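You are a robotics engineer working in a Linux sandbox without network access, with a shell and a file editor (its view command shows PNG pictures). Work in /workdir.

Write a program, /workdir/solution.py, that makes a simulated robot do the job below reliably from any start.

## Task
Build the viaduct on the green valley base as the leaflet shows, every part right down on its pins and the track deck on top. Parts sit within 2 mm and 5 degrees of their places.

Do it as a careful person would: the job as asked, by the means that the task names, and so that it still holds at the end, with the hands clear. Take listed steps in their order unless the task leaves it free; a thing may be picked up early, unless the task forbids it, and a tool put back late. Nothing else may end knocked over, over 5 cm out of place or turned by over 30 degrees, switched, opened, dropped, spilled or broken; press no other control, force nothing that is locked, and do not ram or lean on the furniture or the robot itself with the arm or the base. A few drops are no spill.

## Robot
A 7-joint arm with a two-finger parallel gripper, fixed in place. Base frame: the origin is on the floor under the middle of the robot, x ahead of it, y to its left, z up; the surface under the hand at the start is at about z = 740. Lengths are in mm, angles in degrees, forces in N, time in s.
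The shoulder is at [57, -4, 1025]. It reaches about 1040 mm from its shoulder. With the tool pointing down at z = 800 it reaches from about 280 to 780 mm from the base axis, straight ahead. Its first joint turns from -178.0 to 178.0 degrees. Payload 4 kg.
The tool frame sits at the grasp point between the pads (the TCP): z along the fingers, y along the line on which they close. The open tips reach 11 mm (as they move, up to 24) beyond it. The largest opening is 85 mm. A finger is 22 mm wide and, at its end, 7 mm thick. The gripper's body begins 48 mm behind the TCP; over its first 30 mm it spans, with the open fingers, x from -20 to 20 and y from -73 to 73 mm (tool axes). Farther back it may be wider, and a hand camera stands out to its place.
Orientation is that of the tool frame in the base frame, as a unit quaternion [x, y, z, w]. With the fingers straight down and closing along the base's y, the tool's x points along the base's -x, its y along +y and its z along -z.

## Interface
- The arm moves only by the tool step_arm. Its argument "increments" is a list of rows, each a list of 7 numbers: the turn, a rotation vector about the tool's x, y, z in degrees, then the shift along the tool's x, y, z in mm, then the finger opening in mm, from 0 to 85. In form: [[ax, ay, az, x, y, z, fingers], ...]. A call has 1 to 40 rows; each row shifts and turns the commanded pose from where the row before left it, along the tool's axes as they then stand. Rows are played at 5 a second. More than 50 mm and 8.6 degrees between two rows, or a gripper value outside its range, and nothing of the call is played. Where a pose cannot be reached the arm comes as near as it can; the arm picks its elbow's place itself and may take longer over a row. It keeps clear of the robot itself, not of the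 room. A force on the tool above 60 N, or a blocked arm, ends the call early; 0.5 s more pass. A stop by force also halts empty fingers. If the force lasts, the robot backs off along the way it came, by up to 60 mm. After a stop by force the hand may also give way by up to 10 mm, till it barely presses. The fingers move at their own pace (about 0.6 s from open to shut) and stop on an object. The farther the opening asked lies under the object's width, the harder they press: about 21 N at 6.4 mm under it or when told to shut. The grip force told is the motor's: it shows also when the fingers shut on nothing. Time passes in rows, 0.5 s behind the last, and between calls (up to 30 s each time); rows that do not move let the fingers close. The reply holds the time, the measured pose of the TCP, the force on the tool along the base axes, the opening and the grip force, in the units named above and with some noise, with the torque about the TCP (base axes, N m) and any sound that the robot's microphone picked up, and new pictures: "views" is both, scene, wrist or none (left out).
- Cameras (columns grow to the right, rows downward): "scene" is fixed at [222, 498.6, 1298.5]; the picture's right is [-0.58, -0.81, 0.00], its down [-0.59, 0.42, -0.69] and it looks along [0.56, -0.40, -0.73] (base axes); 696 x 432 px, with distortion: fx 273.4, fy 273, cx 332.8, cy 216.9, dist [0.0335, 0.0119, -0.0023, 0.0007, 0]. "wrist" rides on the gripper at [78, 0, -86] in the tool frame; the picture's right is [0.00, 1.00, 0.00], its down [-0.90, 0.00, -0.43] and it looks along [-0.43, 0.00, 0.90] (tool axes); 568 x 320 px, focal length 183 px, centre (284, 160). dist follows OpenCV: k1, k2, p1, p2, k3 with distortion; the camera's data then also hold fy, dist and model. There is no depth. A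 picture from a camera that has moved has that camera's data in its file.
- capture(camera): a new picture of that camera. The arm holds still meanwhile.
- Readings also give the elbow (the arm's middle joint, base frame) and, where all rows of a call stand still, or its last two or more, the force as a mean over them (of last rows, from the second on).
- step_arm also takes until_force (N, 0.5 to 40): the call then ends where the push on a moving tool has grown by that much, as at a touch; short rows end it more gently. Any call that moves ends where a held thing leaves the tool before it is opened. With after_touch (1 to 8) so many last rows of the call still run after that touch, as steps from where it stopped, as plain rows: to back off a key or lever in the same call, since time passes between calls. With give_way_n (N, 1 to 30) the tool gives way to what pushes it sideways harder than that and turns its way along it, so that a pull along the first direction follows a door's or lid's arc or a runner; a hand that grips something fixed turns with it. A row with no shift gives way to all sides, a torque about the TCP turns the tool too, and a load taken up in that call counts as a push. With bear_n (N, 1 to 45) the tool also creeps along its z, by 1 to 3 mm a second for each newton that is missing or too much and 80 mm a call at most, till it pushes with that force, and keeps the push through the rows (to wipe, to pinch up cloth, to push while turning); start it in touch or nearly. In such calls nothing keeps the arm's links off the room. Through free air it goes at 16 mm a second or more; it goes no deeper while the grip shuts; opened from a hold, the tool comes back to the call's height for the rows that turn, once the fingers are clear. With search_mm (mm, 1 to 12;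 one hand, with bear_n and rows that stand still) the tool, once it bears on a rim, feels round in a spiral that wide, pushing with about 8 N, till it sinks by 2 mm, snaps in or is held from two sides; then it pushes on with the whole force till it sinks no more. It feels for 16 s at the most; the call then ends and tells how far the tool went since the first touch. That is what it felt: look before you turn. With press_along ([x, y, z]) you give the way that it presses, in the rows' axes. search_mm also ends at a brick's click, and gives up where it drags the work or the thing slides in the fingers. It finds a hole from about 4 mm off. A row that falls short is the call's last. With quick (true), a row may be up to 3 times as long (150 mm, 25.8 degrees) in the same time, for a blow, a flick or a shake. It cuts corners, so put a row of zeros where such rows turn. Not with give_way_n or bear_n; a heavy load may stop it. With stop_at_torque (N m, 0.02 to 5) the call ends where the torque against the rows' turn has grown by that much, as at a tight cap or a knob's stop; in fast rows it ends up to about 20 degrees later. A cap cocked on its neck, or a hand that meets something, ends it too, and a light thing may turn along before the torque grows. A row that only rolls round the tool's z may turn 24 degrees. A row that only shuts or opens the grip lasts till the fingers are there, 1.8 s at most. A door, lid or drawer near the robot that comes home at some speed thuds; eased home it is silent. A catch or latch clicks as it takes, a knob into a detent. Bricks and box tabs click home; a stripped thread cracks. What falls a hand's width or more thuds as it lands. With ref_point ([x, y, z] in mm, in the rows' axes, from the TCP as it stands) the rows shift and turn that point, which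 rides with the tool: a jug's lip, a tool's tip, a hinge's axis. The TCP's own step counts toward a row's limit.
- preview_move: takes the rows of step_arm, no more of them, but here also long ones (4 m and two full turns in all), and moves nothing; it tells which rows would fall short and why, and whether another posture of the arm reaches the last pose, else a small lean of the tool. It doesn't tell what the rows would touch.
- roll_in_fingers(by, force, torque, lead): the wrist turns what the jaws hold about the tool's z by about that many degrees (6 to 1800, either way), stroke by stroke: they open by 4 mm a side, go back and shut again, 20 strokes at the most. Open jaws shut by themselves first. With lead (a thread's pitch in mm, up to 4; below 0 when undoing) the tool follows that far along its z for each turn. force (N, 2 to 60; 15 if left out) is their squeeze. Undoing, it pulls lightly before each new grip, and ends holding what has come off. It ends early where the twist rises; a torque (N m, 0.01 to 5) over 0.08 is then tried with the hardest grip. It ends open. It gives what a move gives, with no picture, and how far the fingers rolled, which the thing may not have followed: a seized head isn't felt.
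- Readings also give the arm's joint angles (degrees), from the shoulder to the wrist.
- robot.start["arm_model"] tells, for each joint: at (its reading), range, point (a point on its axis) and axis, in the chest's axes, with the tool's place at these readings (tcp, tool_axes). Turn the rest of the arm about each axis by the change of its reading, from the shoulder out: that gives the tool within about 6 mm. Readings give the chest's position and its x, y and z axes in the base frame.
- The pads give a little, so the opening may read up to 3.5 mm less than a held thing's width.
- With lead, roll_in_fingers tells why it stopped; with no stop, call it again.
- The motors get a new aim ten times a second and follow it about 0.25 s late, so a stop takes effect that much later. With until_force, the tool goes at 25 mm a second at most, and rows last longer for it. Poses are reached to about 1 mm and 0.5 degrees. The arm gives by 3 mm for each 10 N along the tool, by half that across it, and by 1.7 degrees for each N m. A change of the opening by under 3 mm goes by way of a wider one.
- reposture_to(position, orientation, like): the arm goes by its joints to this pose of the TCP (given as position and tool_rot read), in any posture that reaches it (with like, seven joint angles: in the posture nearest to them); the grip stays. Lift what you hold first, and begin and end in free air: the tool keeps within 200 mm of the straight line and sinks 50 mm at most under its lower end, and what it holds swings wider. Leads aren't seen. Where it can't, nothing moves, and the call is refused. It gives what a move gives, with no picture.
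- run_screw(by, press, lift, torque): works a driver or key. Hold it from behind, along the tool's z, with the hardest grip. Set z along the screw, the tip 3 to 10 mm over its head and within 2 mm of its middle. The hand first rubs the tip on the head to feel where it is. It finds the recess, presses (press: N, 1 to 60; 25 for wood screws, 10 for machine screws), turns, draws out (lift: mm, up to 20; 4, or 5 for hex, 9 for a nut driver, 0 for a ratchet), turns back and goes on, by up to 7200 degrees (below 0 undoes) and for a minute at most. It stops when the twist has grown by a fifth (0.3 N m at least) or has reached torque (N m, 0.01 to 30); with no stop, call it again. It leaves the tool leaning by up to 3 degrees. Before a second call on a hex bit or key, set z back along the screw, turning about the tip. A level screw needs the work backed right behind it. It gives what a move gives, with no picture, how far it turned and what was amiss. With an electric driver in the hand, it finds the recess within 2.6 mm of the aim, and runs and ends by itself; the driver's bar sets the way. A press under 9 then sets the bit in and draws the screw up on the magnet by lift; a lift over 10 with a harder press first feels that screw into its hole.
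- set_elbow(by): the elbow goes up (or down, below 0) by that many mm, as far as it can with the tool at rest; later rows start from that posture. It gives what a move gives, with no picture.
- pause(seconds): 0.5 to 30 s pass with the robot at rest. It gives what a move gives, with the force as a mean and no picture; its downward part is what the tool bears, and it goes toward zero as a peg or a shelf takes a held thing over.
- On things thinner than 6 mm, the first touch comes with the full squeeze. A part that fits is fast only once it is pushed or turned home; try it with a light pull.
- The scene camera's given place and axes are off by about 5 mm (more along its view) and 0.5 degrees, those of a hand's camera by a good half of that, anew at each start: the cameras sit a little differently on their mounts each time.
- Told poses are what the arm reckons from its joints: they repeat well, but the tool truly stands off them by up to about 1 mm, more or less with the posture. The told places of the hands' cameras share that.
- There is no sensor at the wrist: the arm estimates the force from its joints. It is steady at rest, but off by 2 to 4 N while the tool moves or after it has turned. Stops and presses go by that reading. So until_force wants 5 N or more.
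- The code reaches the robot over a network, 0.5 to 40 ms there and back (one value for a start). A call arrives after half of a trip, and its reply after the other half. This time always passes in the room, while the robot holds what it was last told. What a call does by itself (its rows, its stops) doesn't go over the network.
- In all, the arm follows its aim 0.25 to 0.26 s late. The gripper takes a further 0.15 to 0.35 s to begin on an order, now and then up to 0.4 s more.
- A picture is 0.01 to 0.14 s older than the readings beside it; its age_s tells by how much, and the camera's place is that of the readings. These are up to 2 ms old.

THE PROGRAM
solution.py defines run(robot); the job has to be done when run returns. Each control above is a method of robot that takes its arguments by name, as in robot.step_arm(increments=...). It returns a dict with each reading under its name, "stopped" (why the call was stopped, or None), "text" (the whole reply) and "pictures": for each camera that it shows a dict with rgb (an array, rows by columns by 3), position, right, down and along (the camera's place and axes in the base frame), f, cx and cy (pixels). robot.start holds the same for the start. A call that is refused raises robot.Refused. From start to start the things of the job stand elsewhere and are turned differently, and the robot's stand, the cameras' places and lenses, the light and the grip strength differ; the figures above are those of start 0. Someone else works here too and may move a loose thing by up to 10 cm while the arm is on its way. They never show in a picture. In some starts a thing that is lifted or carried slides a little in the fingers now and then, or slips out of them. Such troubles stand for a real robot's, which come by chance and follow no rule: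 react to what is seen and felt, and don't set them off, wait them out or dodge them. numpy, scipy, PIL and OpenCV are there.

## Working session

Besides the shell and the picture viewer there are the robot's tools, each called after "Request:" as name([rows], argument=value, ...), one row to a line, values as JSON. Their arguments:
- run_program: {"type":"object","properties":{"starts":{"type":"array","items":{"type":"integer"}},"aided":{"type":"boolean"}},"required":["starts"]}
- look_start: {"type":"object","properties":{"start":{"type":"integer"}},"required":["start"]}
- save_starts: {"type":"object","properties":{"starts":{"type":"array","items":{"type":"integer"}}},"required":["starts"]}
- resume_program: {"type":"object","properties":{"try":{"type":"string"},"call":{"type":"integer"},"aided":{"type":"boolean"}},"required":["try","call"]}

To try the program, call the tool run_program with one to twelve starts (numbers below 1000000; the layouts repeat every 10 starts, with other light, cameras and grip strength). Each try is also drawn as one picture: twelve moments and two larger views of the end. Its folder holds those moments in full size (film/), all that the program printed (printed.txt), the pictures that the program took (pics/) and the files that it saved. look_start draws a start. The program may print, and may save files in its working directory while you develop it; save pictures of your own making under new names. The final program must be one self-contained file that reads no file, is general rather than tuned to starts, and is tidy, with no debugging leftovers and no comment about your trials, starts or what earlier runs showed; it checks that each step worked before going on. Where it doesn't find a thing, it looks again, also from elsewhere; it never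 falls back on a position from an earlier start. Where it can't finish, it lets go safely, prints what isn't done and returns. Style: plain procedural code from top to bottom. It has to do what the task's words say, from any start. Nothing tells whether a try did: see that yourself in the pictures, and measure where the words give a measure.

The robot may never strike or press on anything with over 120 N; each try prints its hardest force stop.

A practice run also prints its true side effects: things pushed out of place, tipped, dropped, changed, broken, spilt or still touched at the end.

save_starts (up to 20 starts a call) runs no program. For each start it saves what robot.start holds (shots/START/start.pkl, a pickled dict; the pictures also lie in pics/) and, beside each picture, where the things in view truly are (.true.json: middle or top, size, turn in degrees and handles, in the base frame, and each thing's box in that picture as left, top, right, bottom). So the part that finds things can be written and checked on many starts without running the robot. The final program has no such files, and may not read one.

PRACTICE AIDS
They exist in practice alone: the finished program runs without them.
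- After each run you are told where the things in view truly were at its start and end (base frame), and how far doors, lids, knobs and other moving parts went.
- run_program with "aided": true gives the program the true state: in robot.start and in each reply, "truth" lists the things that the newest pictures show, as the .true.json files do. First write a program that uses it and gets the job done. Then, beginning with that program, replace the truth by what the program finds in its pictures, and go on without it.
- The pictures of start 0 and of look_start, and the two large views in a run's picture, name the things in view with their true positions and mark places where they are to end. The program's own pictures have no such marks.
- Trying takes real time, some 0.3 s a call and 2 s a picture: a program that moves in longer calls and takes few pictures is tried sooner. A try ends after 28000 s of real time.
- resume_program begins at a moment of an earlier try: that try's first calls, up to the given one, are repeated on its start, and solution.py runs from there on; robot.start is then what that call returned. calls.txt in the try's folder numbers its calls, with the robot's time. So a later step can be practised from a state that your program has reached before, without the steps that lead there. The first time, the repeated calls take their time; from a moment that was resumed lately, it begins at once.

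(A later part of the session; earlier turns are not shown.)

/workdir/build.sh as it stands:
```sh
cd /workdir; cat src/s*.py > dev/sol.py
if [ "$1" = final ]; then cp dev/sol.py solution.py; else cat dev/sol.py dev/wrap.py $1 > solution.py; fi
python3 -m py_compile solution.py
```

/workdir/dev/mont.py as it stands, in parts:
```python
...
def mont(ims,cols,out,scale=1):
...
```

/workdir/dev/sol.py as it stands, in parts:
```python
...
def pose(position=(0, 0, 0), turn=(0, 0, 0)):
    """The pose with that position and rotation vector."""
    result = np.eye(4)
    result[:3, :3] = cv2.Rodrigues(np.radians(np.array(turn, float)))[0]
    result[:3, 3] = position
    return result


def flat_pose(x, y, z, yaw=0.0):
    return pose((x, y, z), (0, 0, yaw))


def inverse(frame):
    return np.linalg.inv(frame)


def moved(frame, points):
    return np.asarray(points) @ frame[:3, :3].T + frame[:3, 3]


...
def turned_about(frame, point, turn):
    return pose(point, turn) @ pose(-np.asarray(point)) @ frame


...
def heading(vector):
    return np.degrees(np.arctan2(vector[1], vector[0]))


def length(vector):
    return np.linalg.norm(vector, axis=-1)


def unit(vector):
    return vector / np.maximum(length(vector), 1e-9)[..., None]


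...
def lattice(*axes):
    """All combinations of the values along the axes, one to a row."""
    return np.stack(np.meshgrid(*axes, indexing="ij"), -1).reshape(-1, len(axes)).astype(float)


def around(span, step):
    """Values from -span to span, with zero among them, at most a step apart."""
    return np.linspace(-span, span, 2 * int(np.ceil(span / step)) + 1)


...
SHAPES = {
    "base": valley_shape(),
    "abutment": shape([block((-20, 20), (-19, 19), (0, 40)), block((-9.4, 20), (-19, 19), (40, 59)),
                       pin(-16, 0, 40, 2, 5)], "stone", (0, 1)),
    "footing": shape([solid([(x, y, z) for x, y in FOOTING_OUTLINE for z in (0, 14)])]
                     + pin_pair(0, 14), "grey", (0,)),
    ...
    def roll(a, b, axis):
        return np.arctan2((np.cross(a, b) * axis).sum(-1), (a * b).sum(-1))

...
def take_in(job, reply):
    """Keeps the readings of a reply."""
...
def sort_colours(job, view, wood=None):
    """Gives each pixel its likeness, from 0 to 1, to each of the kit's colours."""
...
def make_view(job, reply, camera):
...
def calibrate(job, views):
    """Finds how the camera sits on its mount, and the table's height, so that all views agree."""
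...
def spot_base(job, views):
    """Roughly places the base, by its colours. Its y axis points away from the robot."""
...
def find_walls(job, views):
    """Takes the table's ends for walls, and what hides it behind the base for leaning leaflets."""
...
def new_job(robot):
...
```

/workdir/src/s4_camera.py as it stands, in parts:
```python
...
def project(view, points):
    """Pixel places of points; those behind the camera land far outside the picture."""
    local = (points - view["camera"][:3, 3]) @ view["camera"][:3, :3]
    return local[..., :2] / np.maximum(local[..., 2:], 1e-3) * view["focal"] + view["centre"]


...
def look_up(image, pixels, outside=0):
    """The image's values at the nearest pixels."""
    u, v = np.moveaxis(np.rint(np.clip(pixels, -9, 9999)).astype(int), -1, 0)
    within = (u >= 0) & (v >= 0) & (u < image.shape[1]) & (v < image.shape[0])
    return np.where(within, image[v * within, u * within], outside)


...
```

```bash
cd /workdir && cat dev/fit0.py dev/t2.py dev/mont.py; ls runs/007_start0 runs/007_start0/pics; cat runs/007_start0/printed.txt | head -20
```

```text
from m0 import *
import itertools
from scipy.spatial import ConvexHull
def mk(v,x):
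    R,p=pose(v,x);return dict(R=R,p=p,f=v['f']+x[7],c=v['c']+x[8:10],img=v['rgb'].astype('f'),rgb=v['rgb'])
W=[mk(v,x) for v,x in zip(V,XS)]
W3=[mk(v,y[:10]) for v in views('../runs/003_start0/log.pkl')]
def project(v,P):
    q=(P-v['p'])@v['R'];return q[...,:2]/np.maximum(q[...,2:],1)*v['f']+v['c']
def solid(P,round_=False):
    P=np.array(P,float);eq=ConvexHull(P).equations
    _,i=np.unique(eq.round(4)+0,axis=0,return_index=True);return dict(v=P,pl=eq[np.sort(i)],round=round_)
def blk(x0,x1,y0,y1,z0,z1): return list(itertools.product((x0,x1),(y0,y1),(z0,z1)))
def pn(x,y,z,h,r,cone=3,tip=1):
    a=np.arange(8)*np.pi/4
    return [(x+q*np.cos(t),y+q*np.sin(t),z+k) for q,k in ((r,0),(r,h-cone),(tip,h)) for t in a]
def inside(S,P): return np.any([(P@s['pl'][:,:3].T+s['pl'][:,3]).max(1)<0 for s in S],0)
def chunks(pts,L=7):
    S=[solid(p,len(p)==24) for p in pts];out=[];off=0
    for s in S:
        on=abs(s['v']@s['pl'][:,:3].T+s['pl'][:,3])<1e-3
        for i,j in itertools.combinations(range(len(s['pl'])),2):
            k=np.flatnonzero(on[:,i]&on[:,j])
            if len(k)<2: continue
            a,b=s['v'][k[:2]];n=int(np.ceil(np.linalg.norm(a-b)/L));n1,n2=s['pl'][i,:3],s['pl'][j,:3]
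            for t in range(n):
                m=a+(b-a)*(t+.5)/n;q=inside(S,m+.1*np.array([n1-2*n2,n2-2*n1,n1+n2])); qq=inside([o for o in S if o is not s],m+.1*np.array([n1-2*n2,n2-2*n1,n1+n2])) if len(S)>1 else [0,0,0]
                if (qq[0] or qq[1]) and not qq[2]: continue
                out.append((off+k[0],off+k[1],(t+.5)/n,.5/n,*n1,*n2,s['round']))
        off+=len(s['v'])
    return S,np.array(out,float)
def hidden(S,P,eye):
    h=np.zeros(len(P),bool)
    for s in S:
        a=P@s['pl'][:,:3].T+s['pl'][:,3]+.15;b=eye@s['pl'][:,:3].T+s['pl'][:,3]+.15
        t=a/np.where(abs(a-b)<1e-9,1e-9,a-b)
        h|=np.where(a>b,t,0).max(1).clip(0)<np.where(a<=b,t,1).min(1).clip(None,1)
    return h
def xf(q): return Rot.from_euler('z',q[2],degrees=True).as_matrix(),np.array([q[0],q[1],Z])
def geom(fn,q,C):
    Vv=np.concatenate([np.array(p,float) for p in fn(*q[3:])]);a=Vv[C[:,0].astype(int)];b=Vv[C[:,1].astype(int)]
    return a+(b-a)*C[:,2:3],(b-a)*C[:,3:4]
def fit(fn,q,vs,wl=.5,rng=(3,2,1.5,1.2),name='',L=7):
    q=np.array(q,float);q0=q.copy()
    for r in rng:
        S,C=chunks(fn(*q[3:]),L);R,t=xf(q);m,h=geom(fn,q,C);obs=[]
        for v in vs:
            eye=(v['p']-t)@R;f1=((eye-m)*C[:,4:7]).sum(1)>0;f2=((eye-m)*C[:,7:10]).sum(1)>0
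            u=project(v,m@R.T+t);d=project(v,(m+h)@R.T+t)-u;l=np.linalg.norm(d,axis=1)+1e-6
            ok=np.where(C[:,10]>0,f1^f2,f1|f2)&~hidden(S,m,eye)&(u[:,0]>6)&(u[:,0]<561)&(u[:,1]>6)&((u[:,1]<178)|((abs(u[:,0]-284)<55)&(u[:,1]<265)))
            i=np.flatnonzero(ok)
            if not len(i): continue
            n=np.c_[-d[i,1],d[i,0]]/l[i,None];s=np.arange(-r-3,r+3.01,.25)
            G=(u[i,None,None]+n[:,None,None]*s[None,:,None,None]+d[i,None,None]*np.linspace(-.8,.8,7)[None,None,:,None]).astype('f')
            P=cv2.remap(v['img'],G[...,0].reshape(len(i),-1),G[...,1].reshape(len(i),-1),cv2.INTER_CUBIC).reshape(len(i),len(s),7,3).mean(2)
            from scipy.ndimage import gaussian_filter1d as gf
            g=gf(P,2.5,axis=1,order=1)*4;mu=gf(P,8,axis=1)+5;mn=np.linalg.norm(mu,axis=2);par=(g*mu).sum(2)/mn
            resp=np.sqrt((g*g).sum(2)*9-(9-wl*wl)*par*par)/mn.mean(1,keepdims=True)
            pk=(resp>=np.roll(resp,1,1))&(resp>np.roll(resp,-1,1))&(abs(s)<=r)
            sc=resp*pk*np.exp(-.5*(s/r)**2);k=sc.argmax(1);a=np.arange(len(i));good=sc[a,k]>.01;k=k.clip(1,len(s)-2)
            o=s[k]+.25*.5*(resp[a,k-1]-resp[a,k+1])/(resp[a,k-1]-2*resp[a,k]+resp[a,k+1]-1e-9)
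            w=good*np.sqrt(l[i].clip(0,5)/3)*resp[a,k]/(resp[a,k]+.04)
            obs.append((v,i,n,(u[i]*n).sum(1)+np.where(good,o,0),w))
        def res(q):
            R,t=xf(q);m,_=geom(fn,q,C)
            return np.concatenate([w*((project(v,m[i]@R.T+t)*n).sum(1)-o) for v,i,n,o,w in obs]+[.03*(q-q0)])
        s=least_squares(res,q,loss='cauchy',f_scale=.25,diff_step=1e-6);q=s.x
    print(name,q,len(s.fun),np.median(abs(s.fun)).round(3))
    return q
if __name__=='__main__':
    near=lambda c:[v for v in W+W3 if np.linalg.norm(v['p']-[*c,750])<230]
    for wl in (.3,1):
        fit(lambda a,b,s,h,H,px,ph,pr:[blk(-a,a,-b,b,0,h),blk(s,a,-b,b,h,H),pn(px,0,h,ph,pr,2)],[449,127,11,20,19,-7,40,58,-14,7,2],near((449,127)),wl,name='abut a b s h H px ph pr')
        for c in [(418,-9,-155),(691,41,82)]:
            fit(lambda a,b,t,h,py,ph,pr:[[(x,y,z) for z in (0,h) for x,y in [(-a,-b),(0,-t),(a,-b),(a,b),(0,t),(-a,b)]],pn(0,py,h,ph,pr),pn(0,-py,h,ph,pr)],[*c,13,20,28,13,9,9,2.5],near(c[:2]),wl,name='foot a b t h py ph pr')
        for c in [(437,64,-19),(591,-92,100)]:
            fit(lambda a,b,h,px,ph,pr:[blk(-a,a,-b,b,0,h),pn(px,0,h,ph,pr,2),pn(-px,0,h,ph,pr,2)],[*c,12,19,10,6,7,2],near(c[:2]),wl,name='cap a b h px ph pr')
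        for c,h in [((688,-117,-159),49),((540,-313,-162),37),((664,-215,65),61)]:
            fit(lambda a,b,h,py,ph,pr:[blk(-a,a,-b,b,0,h),pn(0,py,h,ph,pr),pn(0,-py,h,ph,pr)],[*c,9,16,h,9,9,2.5],near(c[:2]),wl,name='pier')
        for c in [(421,-110,22),(438,-189,24),(588,90,84)]:
            fit(lambda a,b,i,f,h:[blk(-a,a,-b,b,0,f),blk(-a,a,i,b,f,h),blk(-a,a,-b,-i,f,h)],[*c,44.5,11.5,8.5,7,16],near(c[:2]),wl,name='girder a b i f h')
        fit(lambda a,b,i,k,f,h:[blk(-a,a,-b,b,k,f),blk(-a,a,i,b,f,h),blk(-a,a,-b,-i,f,h)],[535,-56,-91,180,14.5,13,6,9,17],near((535,-156)),wl,name='deck a b i k f h')
from sol import *
import pickle,time,types
np.set_printoptions(precision=2,suppress=True,linewidth=170)
for s in range(20):
    t0=time.time();job=new_job(types.SimpleNamespace(start=pickle.load(open(f'../shots/{s}/start.pkl','rb'))))
    views = [make_view(job, job["reply"], camera) for camera in job["reply"]["pictures"]]
    ok=spot_base(job,views);find_walls(job,views);g=np.array([[*job['front'][:2,3],heading(job['front'][:3,0])]])
    goal=tool_pose([*job["middle"], job["table"] + 170], heading(job["front"][:3, 1]) + np.sign(job["reply"]["joint angles"][6]) * 135, 0);th=obstacles(job)
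    n=[all(swing_is_free(job, th, a[1], b[1]) for a, b in zip(st, st[1:])) for st in routes(job,goal,best_posture(job,goal)[0])]
    print(s,ok,g[0].round(),[base_likeness([v],740,g)[0].round(2).item() for v in views],(job['walls']@job['front'])[:,[0,3]].round().tolist(),np.array(n)*1,round(time.time()-t0,1))
import sys,cv2,numpy as np
def mont(ims,cols,out,scale=1):
    ims=[cv2.imread(i) if isinstance(i,str) else i for i in ims]
    if scale!=1: ims=[cv2.resize(i,None,fx=scale,fy=scale,interpolation=cv2.INTER_CUBIC if scale>1 else cv2.INTER_AREA) for i in ims]
    h=max(i.shape[0] for i in ims);w=max(i.shape[1] for i in ims)
    rows=(len(ims)+cols-1)//cols
    M=np.zeros((rows*h,cols*w,3),np.uint8)
    for k,i in enumerate(ims):
        M[k//cols*h:k//cols*h+i.shape[0],k%cols*w:k%cols*w+i.shape[1]]=i
    cv2.imwrite(out,M)
if __name__=='__main__':
    mont(sys.argv[4:],int(sys.argv[2]),sys.argv[1],float(sys.argv[3]))
runs/007_start0:
calls.txt
film
film.png
log.pkl
pics
printed.txt
solution.py

runs/007_start0/pics:
000_scene.json
000_scene.png
000_wrist.json
000_wrist.png
004_wrist.json
004_wrist.png
007_wrist.json
007_wrist.png
010_wrist.json
010_wrist.png
013_wrist.json
013_wrist.png
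016_wrist.json
016_wrist.png
018_wrist.json
018_wrist.png
021_wrist.json
021_wrist.png
026_wrist.json
026_wrist.png
029_wrist.json
029_wrist.png
031_wrist.json
031_wrist.png
034_wrist.json
034_wrist.png
036_wrist.json
036_wrist.png
True [771.72 -57.31 740.  ] -88.96 [[ -0.02   1.     0.   398.31]
 [ -0.93  -0.02   0.37 522.54]]
12 [762.12 -57.31 740.  ] -90.32 [[  0.01   1.     0.   382.06]
 [ -0.93   0.01   0.37 707.86]]
True [-0.28  5.46  0.36] [-0.17 -0.08  0.42] 740.1217476570902
real 75 cpu 6 pics 13
                                                                                                                                                                                                                                                                                                                                                                                                                                                                                                                                                                                                                                                                                                                                                                                                                                                                                                                                                                                                                                                                                                                                                                                                                                                                                                                                                                                                                                                                                                                                                                                                                                                                                                                                                                                                                                                                                                                                                                 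                                                                                                                                                                                                                                                                                                                                                                                                                                                                                                                                                                                                                                                                                                                                                                                                                                                                                                                                                                                                                                                                                                                                                       
```

View /workdir/start0/pics/000_scene.png

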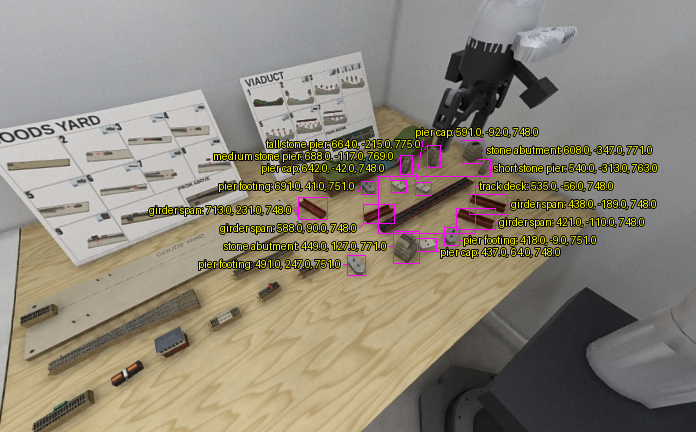

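```bash
cd /workdir && cat > dev/off.py <<'EOF'
import pickle,types,os,json,glob,sys,time
from sol import *
import sol
from mont import mont
np.set_printoptions(precision=2,suppress=True,linewidth=190)
def truth(s):
    T={}
    for c in ('scene','wrist'):
        for k in (s%10,s%10+10):
            j=json.load(open(f'/workdir/shots/{k}/pics/000_{c}.true.json'))
            for t in (j if isinstance(j,list) else j.get('things',j)):
                T[(t['name'],)+tuple(np.round(t.get('middle',t.get('top')))[:2])]=t
    return list(T.values())
def load(s,run='007'):
    log=pickle.load(open(f'/workdir/runs/{run}_start{s}/log.pkl','rb'))
    job=new_job(types.SimpleNamespace(start=log[0][2]))
    f=f'/workdir/tmp/cal_{run}_{s}.pkl'
    v0=[make_view(job,job['reply'],c) for c in job['reply']['pictures']]
    if os.path.exists(f): job.update(pickle.load(open(f,'rb')))
    views=[]
    for n,k,r in log[1:]:
        if isinstance(r,dict) and 'wrist' in (r.get('pictures') or {}):
            views.append(make_view(job,take_in(job,r),'wrist'))
            if len(views)==4 and job['wood'] is None:
                job["wood"] = np.median([view["wood"] for view in views], axis=0)
                for view in views: sort_colours(job, view, job["wood"])
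                spot_base(job,views);find_walls(job,views)
            if len(views)==12: break
    if not os.path.exists(f):
        calibrate(job,views)
        pickle.dump({k:job[k] for k in ('table','mount error','calibrated','wood','walls','front','middle')},open(f,'wb'))
    return job,views,v0
def bgr(v): return np.ascontiguousarray(v['rgb'][...,::-1].clip(0,255).astype(np.uint8))
if __name__=='__main__':
    print(truth(0)[:3])
    for s in [0,1,2,3,4,5,6,7,8,19]:
        job,views,v0=load(s);print(s,len(truth(s)),job['table'],job['wood'])
        if s in(0,):
            mont([bgr(v) for v in views],3,'../tmp/a.png',.8)
EOF
bash build.sh; cd dev; python3 off.py
```

```text
AttributeError: 'NoneType' object has no attribute 'rint'

The above exception was the direct cause of the following exception:

Traceback (most recent call last):
  File "/workdir/dev/off.py", line 35, in <module>
    print(truth(0)[:3])
          ~~~~~^^^
  File "/workdir/dev/off.py", line 12, in truth
    T[(t['name'],)+tuple(np.round(t.get('middle',t.get('top')))[:2])]=t
                         ~~~~~~~~^^^^^^^^^^^^^^^^^^^^^^^^^^^^^^
TypeError: loop of ufunc does not support argument 0 of type NoneType which has no callable rint method
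```

View /workdir/tmp/a.png

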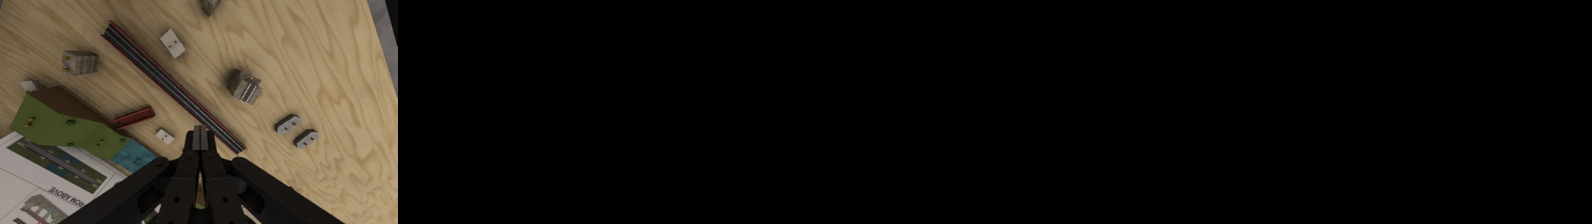

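```bash
cd /workdir && head -c 700 shots/0/pics/000_scene.true.json
```

```text
{"time_s": 0.0, "things": [{"name": "stone abutment", "centre": [608.0, -347.0, 771.0], "size": [40.0, 38.0, 62.0], "yaw": 78.0, "tilt": 0, "foot_top_z": [740.0, 802.0], "box": [461, 140, 483, 163]}, {"name": "stone abutment", "centre": [449.0, 127.0, 771.0], "size": [40.0, 38.0, 62.0], "yaw": 11.0, "tilt": 0, "foot_top_z": [740.0, 802.0], "box": [393, 231, 419, 263]}, {"name": "pier footing", "centre": [418.0, -9.0, 751.0], "size": [26.0, 56.0, 22.0], "yaw": -155.0, "tilt": 0, "foot_top_z": [740.0, 762.0], "box": [444, 227, 459, 245]}, {"name": "short stone pier", "centre": [540.0, -313.0, 763.0], "size": [18.0, 32.0, 46.0], "yaw": -162.0, "tilt": 0, "foot_top_z": [740.0, 786.0], "box": [47
```

```bash
cd /workdir/dev && sed -i "s/t.get('middle',t.get('top'))/t['centre']/" off.py && python3 off.py
```

```text
[{'name': 'stone abutment', 'centre': [608.0, -347.0, 771.0], 'size': [40.0, 38.0, 62.0], 'yaw': 78.0, 'tilt': 0, 'foot_top_z': [740.0, 802.0], 'box': [103, 164, 139, 194]}, {'name': 'stone abutment', 'centre': [449.0, 127.0, 771.0], 'size': [40.0, 38.0, 62.0], 'yaw': 11.0, 'tilt': 0, 'foot_top_z': [740.0, 802.0], 'box': [316, 96, 343, 125]}, {'name': 'pier footing', 'centre': [418.0, -9.0, 751.0], 'size': [26.0, 56.0, 22.0], 'yaw': -155.0, 'tilt': 0, 'foot_top_z': [740.0, 762.0], 'box': [248, 82, 273, 103]}]
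0 16 740.1217476570902 [4.97 0.06 0.27]
1 16 739.4127337963084 [5.06 0.08 0.25]
2 16 740.8841748457668 [4.94 0.07 0.27]
3 16 739.48998154015 [5.11 0.06 0.29]
4 21 740.1955802545802 [4.92 0.08 0.28]
5 19 740.3363994574866 [4.83 0.08 0.24]
6 16 739.4732176767125 [4.96 0.09 0.31]
7 17 740.0714932135664 [4.85 0.16 0.3 ]
8 16 739.8791194955954 [5.01 0.11 0.32]
19 21 740.1804642068371 [5.1  0.13 0.33]
```

View /workdir/tmp/a.png

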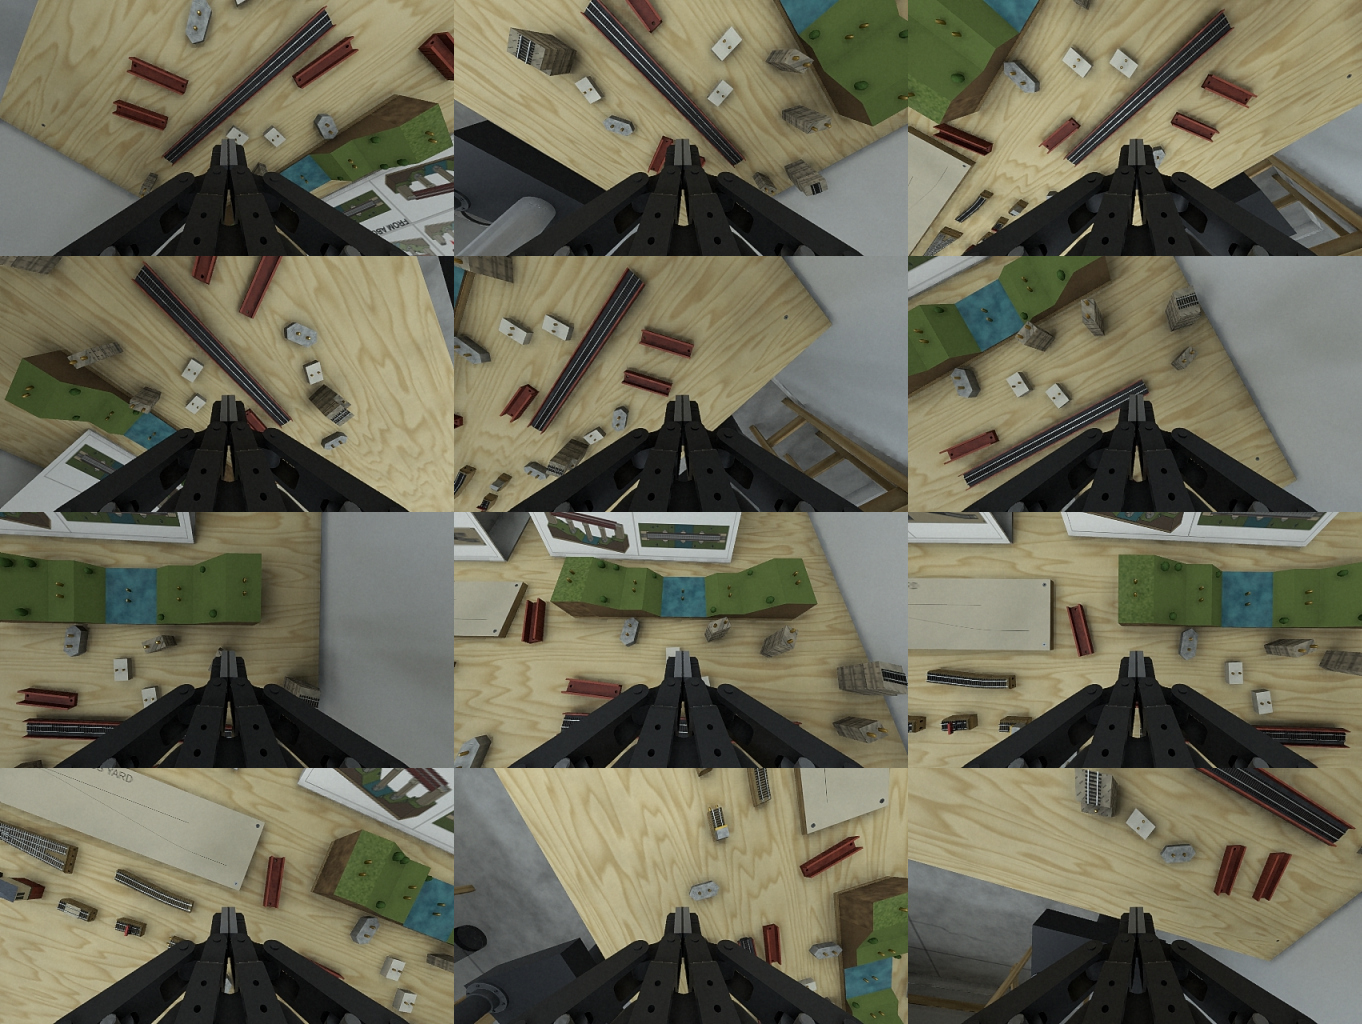

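```bash
cd /workdir/dev && cat > t3.py <<'EOF'
from off import *
ims=[]
for s,k in ((0,5),(4,5),(7,1),(8,8),(19,2)):
    job,views,v0=load(s);v=views[k];c=v['colours']
    ims+=[bgr(v),np.repeat((c['thing']*255).astype(np.uint8)[...,None],3,2),(np.stack([c['grey'],c['stone'],c['red']],-1)*255*v['clear'][...,None]).astype(np.uint8)]
mont(ims,3,'../tmp/a.png',.8)
for t in sorted(truth(4),key=lambda t:t['centre']): print(t['name'],t['centre'],t['yaw'])
EOF
python3 t3.py
```

```text
tall stone pier [324.0, -97.0, 775.0] -178.0
pier cap [374.0, 35.0, 748.0] 95.0
stone abutment [390.0, -193.0, 771.0] 147.0
girder span [401.0, 232.0, 748.0] 51.0
short stone pier [418.0, -73.0, 763.0] 109.0
pier cap [437.0, 357.0, 748.0] -133.0
pier cap [437.0, 358.0, 748.0] -133.0
track deck [477.0, 103.0, 748.0] -90.0
girder span [521.0, -214.0, 748.0] -16.0
pier footing [556.0, 244.0, 751.0] 125.0
pier footing [556.0, 245.0, 751.0] 125.0
girder span [563.0, -141.0, 748.0] -31.0
girder span [563.0, -140.0, 748.0] -31.0
pier footing [591.0, 78.0, 751.0] -174.0
pier footing [604.0, -61.0, 751.0] 103.0
pier footing [604.0, -60.0, 751.0] 103.0
stone abutment [626.0, 319.0, 771.0] -164.0
girder span [647.0, 52.0, 748.0] -84.0
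medium stone pier [650.0, 134.0, 769.0] -62.0
pier cap [711.0, 309.0, 748.0] 50.0
pier cap [712.0, 309.0, 748.0] 50.0
```

View /workdir/tmp/a.png

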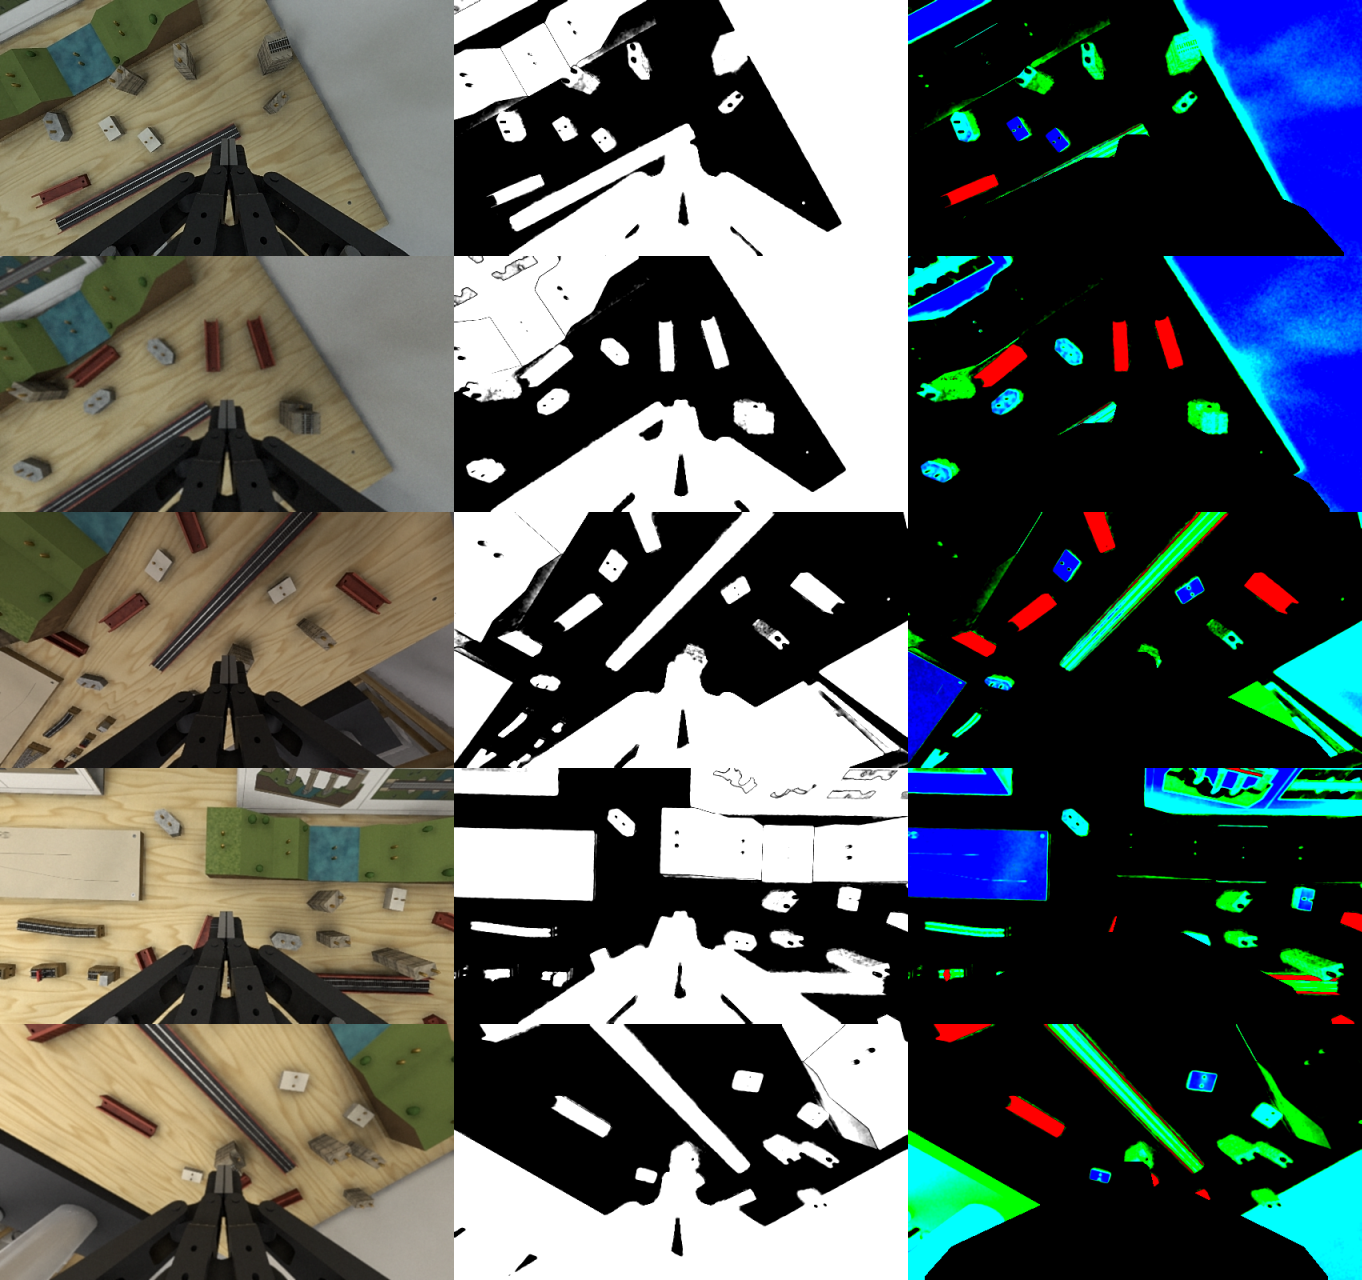

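```bash
cd /workdir && cat > src/s5_fit.py <<'EOF'
# ---------------------------------------------------------------- fitting shapes to pictures

PROFILE_STEP = 0.5


def middle_of(thing):
    return moved(thing["pose"], SHAPES[thing["kind"]]["middle"])


def bulk_of(kind):
    return [body for body in SHAPES[kind]["bodies"] if not body["is_pin"]]


def blockers(things):
    """The face planes of the things' bodies, packed for is_hidden()."""
    return np.array([np.resize(body["planes"], (8, 4)) @ inverse(thing["pose"])
                     for thing in things for body in bulk_of(thing["kind"])]).reshape(-1, 8, 4)


def is_hidden(planes, points, eye):
    """For each point, whether one of the bodies lies between it and the eye."""
    at_point = np.einsum("bpk,nk->nbp", planes[..., :3], points) + planes[..., 3] + 0.2
    change = at_point - (planes[..., :3] @ eye + planes[..., 3] + 0.2)
    crossing = at_point / np.where(change == 0, 1e-9, change)
    enters = np.where(change >= 0, crossing, 0).max(2, initial=0)
    leaves = np.where(change < 0, crossing, 1).min(2, initial=1)
    return (enters < leaves).any(1)


def in_sight(view, planes, points):
    shown = look_up(view["clear"], project(view, points), False)
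    shown[shown] = ~is_hidden(planes, points[shown], view["camera"][:3, 3])
    return shown


def seen_edges(view, things, planes):
    """The middles and ends of those edge pieces of the things that a view shows."""
    middles, ends = [], []
    for thing in things:
        edges = SHAPES[thing["kind"]]["edges"]
        to_eye = moved(inverse(thing["pose"]), view["camera"][:3, 3]) - edges[:, :3]
        one, other = ((to_eye * edges[:, k:k + 3]).sum(1) > 0 for k in (6, 9))
        edges = edges[np.where(edges[:, 12] > 0, one ^ other, one | other)]
        middles.append(moved(thing["pose"], edges[:, :3]))
        ends.append(moved(thing["pose"], edges[:, :3] + edges[:, 3:6]))
    middles, ends = np.concatenate(middles), np.concatenate(ends)
    shown = in_sight(view, planes, middles)
    return middles[shown], ends[shown]


def edge_profiles(view, pixels, along, across, steps):
    """Across each piece, step by step: how strong an edge lies there, and exactly where."""
    offsets = PROFILE_STEP * np.arange(-steps - 5, steps + 6)
    line = pixels[:, None] + across[:, None] * offsets[:, None]
    colour = np.mean([cv2.remap(view["rgb"], np.float32(line + share * along[:, None]), None,
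                                cv2.INTER_CUBIC, borderMode=cv2.BORDER_REPLICATE)
                      for share in around(0.8, 0.3)], axis=0)
    level = ndimage.gaussian_filter1d(colour, 6, axis=1) + 6
    change = ndimage.gaussian_filter1d(colour, 1.4, axis=1, order=1) / PROFILE_STEP
    in_light = (change * unit(level)).sum(-1)
    size = np.sqrt(9 * (change ** 2).sum(-1) - 8.5 * in_light ** 2)
    before, after = np.roll(size, 1, 1), np.roll(size, -1, 1)
    is_peak = (size >= before) & (size > after) & look_up(view["clear"], line, False)
    where = offsets + PROFILE_STEP * (after - before) / np.maximum(4 * size - 2 * (before + after), 1e-6)
    strength = is_peak * size ** 2 / (size ** 2 + (0.05 * length(level)) ** 2)
    return strength[:, 5:-5], np.where(is_peak, where, offsets)[:, 5:-5]


def measure_edges(things, planes, views, moves, steps):
    """For all seen edge pieces: weight, shift in pixels for each move, and the edges near by."""
    pivot = middle_of(things[0])
    rows = []
    for view in views:
        middles, ends = seen_edges(view, things, planes)
        if len(middles):
            pixels = project(view, middles)
            along = project(view, ends) - pixels
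            across = unit(along[:, ::-1] * (-1, 1))
            speeds = moves[:, None, :3] + np.cross(np.radians(moves[:, None, 3:]), middles - pivot)
            shifts = ((project(view, middles + speeds / 100) - pixels) * across).sum(-1).T * 100
            rows.append((np.minimum(length(along), 5) / 3, shifts,
                         *edge_profiles(view, pixels, along, across, steps)))
    return [np.concatenate(column) for column in zip(*rows)]


def best_on_grid(weights, shifts, strength):
    """The amounts of the moves, each within -1 and 1, that lay the most pieces on edges."""
    spans = np.percentile(np.abs(shifts), 85, axis=0) + 0.01
    spacing = max(0.8, (np.prod(2 * spans + 1) / 4000) ** (1 / len(spans)))
    amounts = lattice(*[around(1, spacing / span) for span in spans])
    near = ndimage.gaussian_filter1d(ndimage.maximum_filter1d(strength, 3, axis=1),
                                     1.2 * spacing, axis=1) * weights[:, None]
    places = PROFILE_STEP * (np.arange(near.shape[1]) - near.shape[1] // 2)
    scores = sum(np.interp(amounts @ shift, places, row, 0, 0) for shift, row in zip(shifts, near))
    return amounts[(scores * (1 - 0.03 * length(amounts))).argmax()]


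def best_near_by(weights, shifts, strength, where, reach):
    """The amounts of the moves that lay the pieces best on the nearest edges."""
    nearest = (np.arange(len(where)), (strength * np.exp(-(where / reach) ** 2)).argmax(1))
    amounts = np.zeros(shifts.shape[1])
    for tolerance in reach * np.array([1, 0.6, 0.4, 0.3, 0.3]):
        trust = weights * strength[nearest] / (1 + ((shifts @ amounts - where[nearest]) / tolerance) ** 2)
        amounts = np.linalg.solve((shifts.T * trust) @ shifts + 0.3 * np.eye(len(amounts)),
                                  (shifts.T * trust) @ where[nearest])
    return amounts


def fit_edges(things, others, views, moves):
    """Moves the things as one until their edges lie on those in the views.

    Each move is a shift and a turn about the first thing's middle, as large as is to be searched.
    Gives the change of pose and the share of the edges that the pictures bear out.
    """
    change, moves = np.eye(4), np.array(moves, float)
    for steps, reach in ((30, None), (6, 1.8), (4, 1.2), (4, 1.0)):
        placed = [dict(thing, pose=change @ thing["pose"]) for thing in things]
        measured = measure_edges(placed, blockers(placed + others), views, moves, steps)
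        if not measured or len(measured[0]) < 6:
            return np.eye(4), 0.0
        weights, shifts, strength, where = measured
        amounts = best_near_by(*measured, reach) if reach else best_on_grid(*measured[:3])
        move = amounts @ moves
        change = pose(move[:3]) @ turned_about(change, middle_of(placed[0]), move[3:])
    borne_out = (strength * np.exp(-(where - (shifts @ amounts)[:, None]) ** 2)).max(1)
    return change, np.average(borne_out, weights=weights)


def level_moves(shift, turn):
    return np.diag([shift, shift, 0, 0, 0, turn])[[0, 1, 5]]


def colour_share(thing, others, views):
    """How much of what the views show of a thing has its colour."""
    shape = SHAPES[thing["kind"]]
    skin = moved(thing["pose"], shape["skin"])
    inner = moved(thing["pose"], shape["middle"]
                  + np.clip(shape["skin"] - shape["middle"], 3 - shape["size"] / 2, shape["size"] / 2 - 3))
    planes = blockers([thing] + others)
    values = np.concatenate([look_up(view["colours"][shape["colour"]],
                                     project(view, inner[in_sight(view, planes, skin)]))
                             for view in views])
    return values.mean() if len(values) > 10 else 0.0


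EOF
bash build.sh; cd dev; cat >> off.py <<'EOF'
def draw(v,things,sc=2,others=[],col=(0,255,255)):
    im=cv2.resize(bgr(v),None,fx=sc,fy=sc,interpolation=cv2.INTER_CUBIC)
    m,e=seen_edges(v,things,blockers(things+others))
    for a,b in zip(project(v,m+(e-m)*.5),project(v,m-(e-m)*.5)):
        cv2.line(im,tuple((((a+.5)*sc-.5)*16).astype(int).tolist()),tuple((((b+.5)*sc-.5)*16).astype(int).tolist()),col,1,cv2.LINE_AA,4)
    return im
KIND={'stone abutment':'abutment','pier footing':'footing','short stone pier':'short pier','medium stone pier':'medium pier','tall stone pier':'tall pier','pier cap':'cap','girder span':'girder','track deck':'deck'}
def true_things(s,z=740):
    out=[]
    for t in truth(s):
        if t['name'] in KIND and not any(length(o['pose'][:2,3]-t['centre'][:2])<3 for o in out): out.append(dict(kind=KIND[t['name']],pose=flat_pose(*t['centre'][:2],z,t['yaw'])))
    return out
def pp(T): return np.r_[T[:3,3],heading(T[:3,0])]
EOF
cat > t4.py <<'EOF'
from off import *
for s in [0,1,2,3,4,5,6,7,8,19]:
    job,views,v0=load(s);t0=time.time();o=[]
    for yaw in (0,180):
        b=dict(kind='base',pose=job['front']@flat_pose(0,0,0,yaw));b['pose'][2,3]=job['table']
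        for mv in (level_moves(20,3),np.diag([3,3,2,0,0,.5])[[0,1,2,5]]):
            ch,sup=fit_edges([b],[],views,mv);b['pose']=ch@b['pose']
        o.append((sup,b))
    print(s,pp(o[0][1]['pose']),round(job['table'],2),o[0][0].round(2),o[1][0].round(2),round(time.time()-t0,1))
    if s in (0,4,7):
      T=true_things(s,job['table'])
      for t in T:
        t0=time.time();oth=[x for x in T if x is not t]+[o[0][1]]
        g=dict(t,pose=t['pose']@flat_pose(2,-3,0,1 if t['kind']=='deck' else 6))
        ch,sup=fit_edges([g],oth,views,level_moves(5,2 if t['kind']=='deck' else 10));g['pose']=ch@g['pose']
        print('   ',t['kind'],pp(g['pose'])-pp(t['pose']),sup.round(2),colour_share(g,oth,views).round(2),round(time.time()-t0,2))
EOF
python3 t4.py
```

```text
0 [770.66 -58.17 740.15 -90.09] 740.12 0.76 0.55 1.0
    abutment [ 0.06 -1.92  0.    0.06] 0.64 0.99 0.06
    abutment [ 0.87 -0.63  0.    0.17] 0.8 0.82 0.06
    footing [ 0.83 -0.55  0.   -0.51] 0.88 0.78 0.06
    short pier [-0.53 -1.85  0.   -0.47] 0.77 0.79 0.03
    cap [ 0.66 -0.18  0.    0.64] 0.89 0.79 0.04
    footing [ 0.98 -0.26  0.   -1.19] 0.87 0.76 0.03
    tall pier [ 0.81 -0.69  0.   -0.48] 0.69 0.86 0.07
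    cap [ 0.44 -0.38  0.    0.1 ] 0.83 0.85 0.09
    footing [ 1.02 -1.    0.    0.28] 0.85 0.81 0.1
    medium pier [ 0.79 -1.39  0.   -0.34] 0.79 0.82 0.09
    cap [ 0.38 -1.09  0.   -0.51] 0.87 0.8 0.07
    girder [ 1.56 -1.1   0.    0.09] 0.8 0.99 0.1
    girder [ 1.41 -0.79  0.    0.05] 0.86 0.97 0.11
    girder [ 0.46 -0.63  0.   -0.01] 0.83 0.99 0.08
    girder [ 0.96 -0.12  0.    0.04] 0.87 0.99 0.09
    deck [ 0.16 -0.39  0.   -0.3 ] 0.77 0.67 0.18
1 [720.48  41.25 739.05 -90.06] 739.41 0.71 0.51 1.1
2 [718.88  -6.6  740.53 -90.01] 740.88 0.7 0.51 0.9
3 [ 574.91 -514.81  739.63 -135.  ] 739.49 0.78 0.56 0.9
4 [720.1   44.05 739.88 -90.01] 740.2 0.63 0.45 1.2
    abutment [ 0.64  0.96  0.   -0.16] 0.56 0.94 0.1
    abutment [0.21 0.8  0.   0.61] 0.63 0.81 0.11
    footing [-0.21  1.59  0.    0.49] 0.73 0.84 0.12
    short pier [ 0.29  1.    0.   -0.15] 0.69 0.83 0.08
    cap [-0.19  1.27  0.   -0.56] 0.71 0.9 0.05
    footing [-0.33  1.75  0.    0.13] 0.73 0.9 0.1
    tall pier [ 0.59  0.81  0.   -1.01] 0.7 0.8 0.06
    cap [-0.4   0.93  0.    0.05] 0.73 0.88 0.07
    footing [ 0.46  1.24  0.   -0.06] 0.76 0.9 0.14
    medium pier [0.7  1.34 0.   0.79] 0.67 0.88 0.13
    cap [-0.04  0.62  0.    0.06] 0.73 0.94 0.08
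    girder [0.53 1.12 0.   0.3 ] 0.73 0.98 0.07
    girder [ 0.18  1.24  0.   -0.38] 0.7 0.98 0.19
    girder [ 0.94  1.64  0.   -0.25] 0.59 1.0 0.07
    girder [0.91 1.64 0.   0.37] 0.63 0.96 0.11
    deck [0.75 1.09 0.   0.13] 0.55 0.6 0.21
5 [770.31  42.38 740.05 -89.93] 740.34 0.76 0.54 1.1
6 [720.05 -56.92 739.41 -89.99] 739.47 0.74 0.53 0.9
7 [769.63  -5.89 739.84 -89.88] 740.07 0.74 0.54 0.8
    abutment [0.1  0.47 0.   0.47] 0.73 0.86 0.08
    abutment [-0.89  0.64  0.    0.28] 0.73 0.86 0.06
    footing [-0.79  0.58  0.    0.07] 0.8 0.76 0.04
    short pier [-0.07  0.72  0.    1.17] 0.74 0.85 0.03
    cap [0.6  0.43 0.   0.65] 0.79 0.87 0.05
    footing [-0.97  0.21  0.   -0.17] 0.82 0.74 0.04
    tall pier [0.47 0.6  0.   0.34] 0.77 0.79 0.05
    cap [-0.28  0.96  0.   -0.41] 0.82 0.88 0.07
    footing [-1.13  0.87  0.    0.52] 0.78 0.78 0.06
    medium pier [-0.03  1.27  0.    0.08] 0.72 0.87 0.05
    cap [ 0.45  2.19  0.   -0.15] 0.73 0.78 0.04
    girder [-0.57  0.86  0.    0.49] 0.79 0.97 0.13
    girder [-0.17  1.46  0.    0.38] 0.77 0.98 0.1
    girder [ 0.61  1.05  0.   -0.09] 0.78 1.0 0.07
    girder [-0.43  1.08  0.    0.52] 0.85 1.0 0.12
    deck [-0.12  0.97  0.   -0.25] 0.7 0.66 0.18
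8 [770.18  42.87 739.83 -90.01] 739.88 0.74 0.48 1.0
19 [ 719.59 -108.07  739.45  -90.08] 740.18 0.69 0.49 0.9
```

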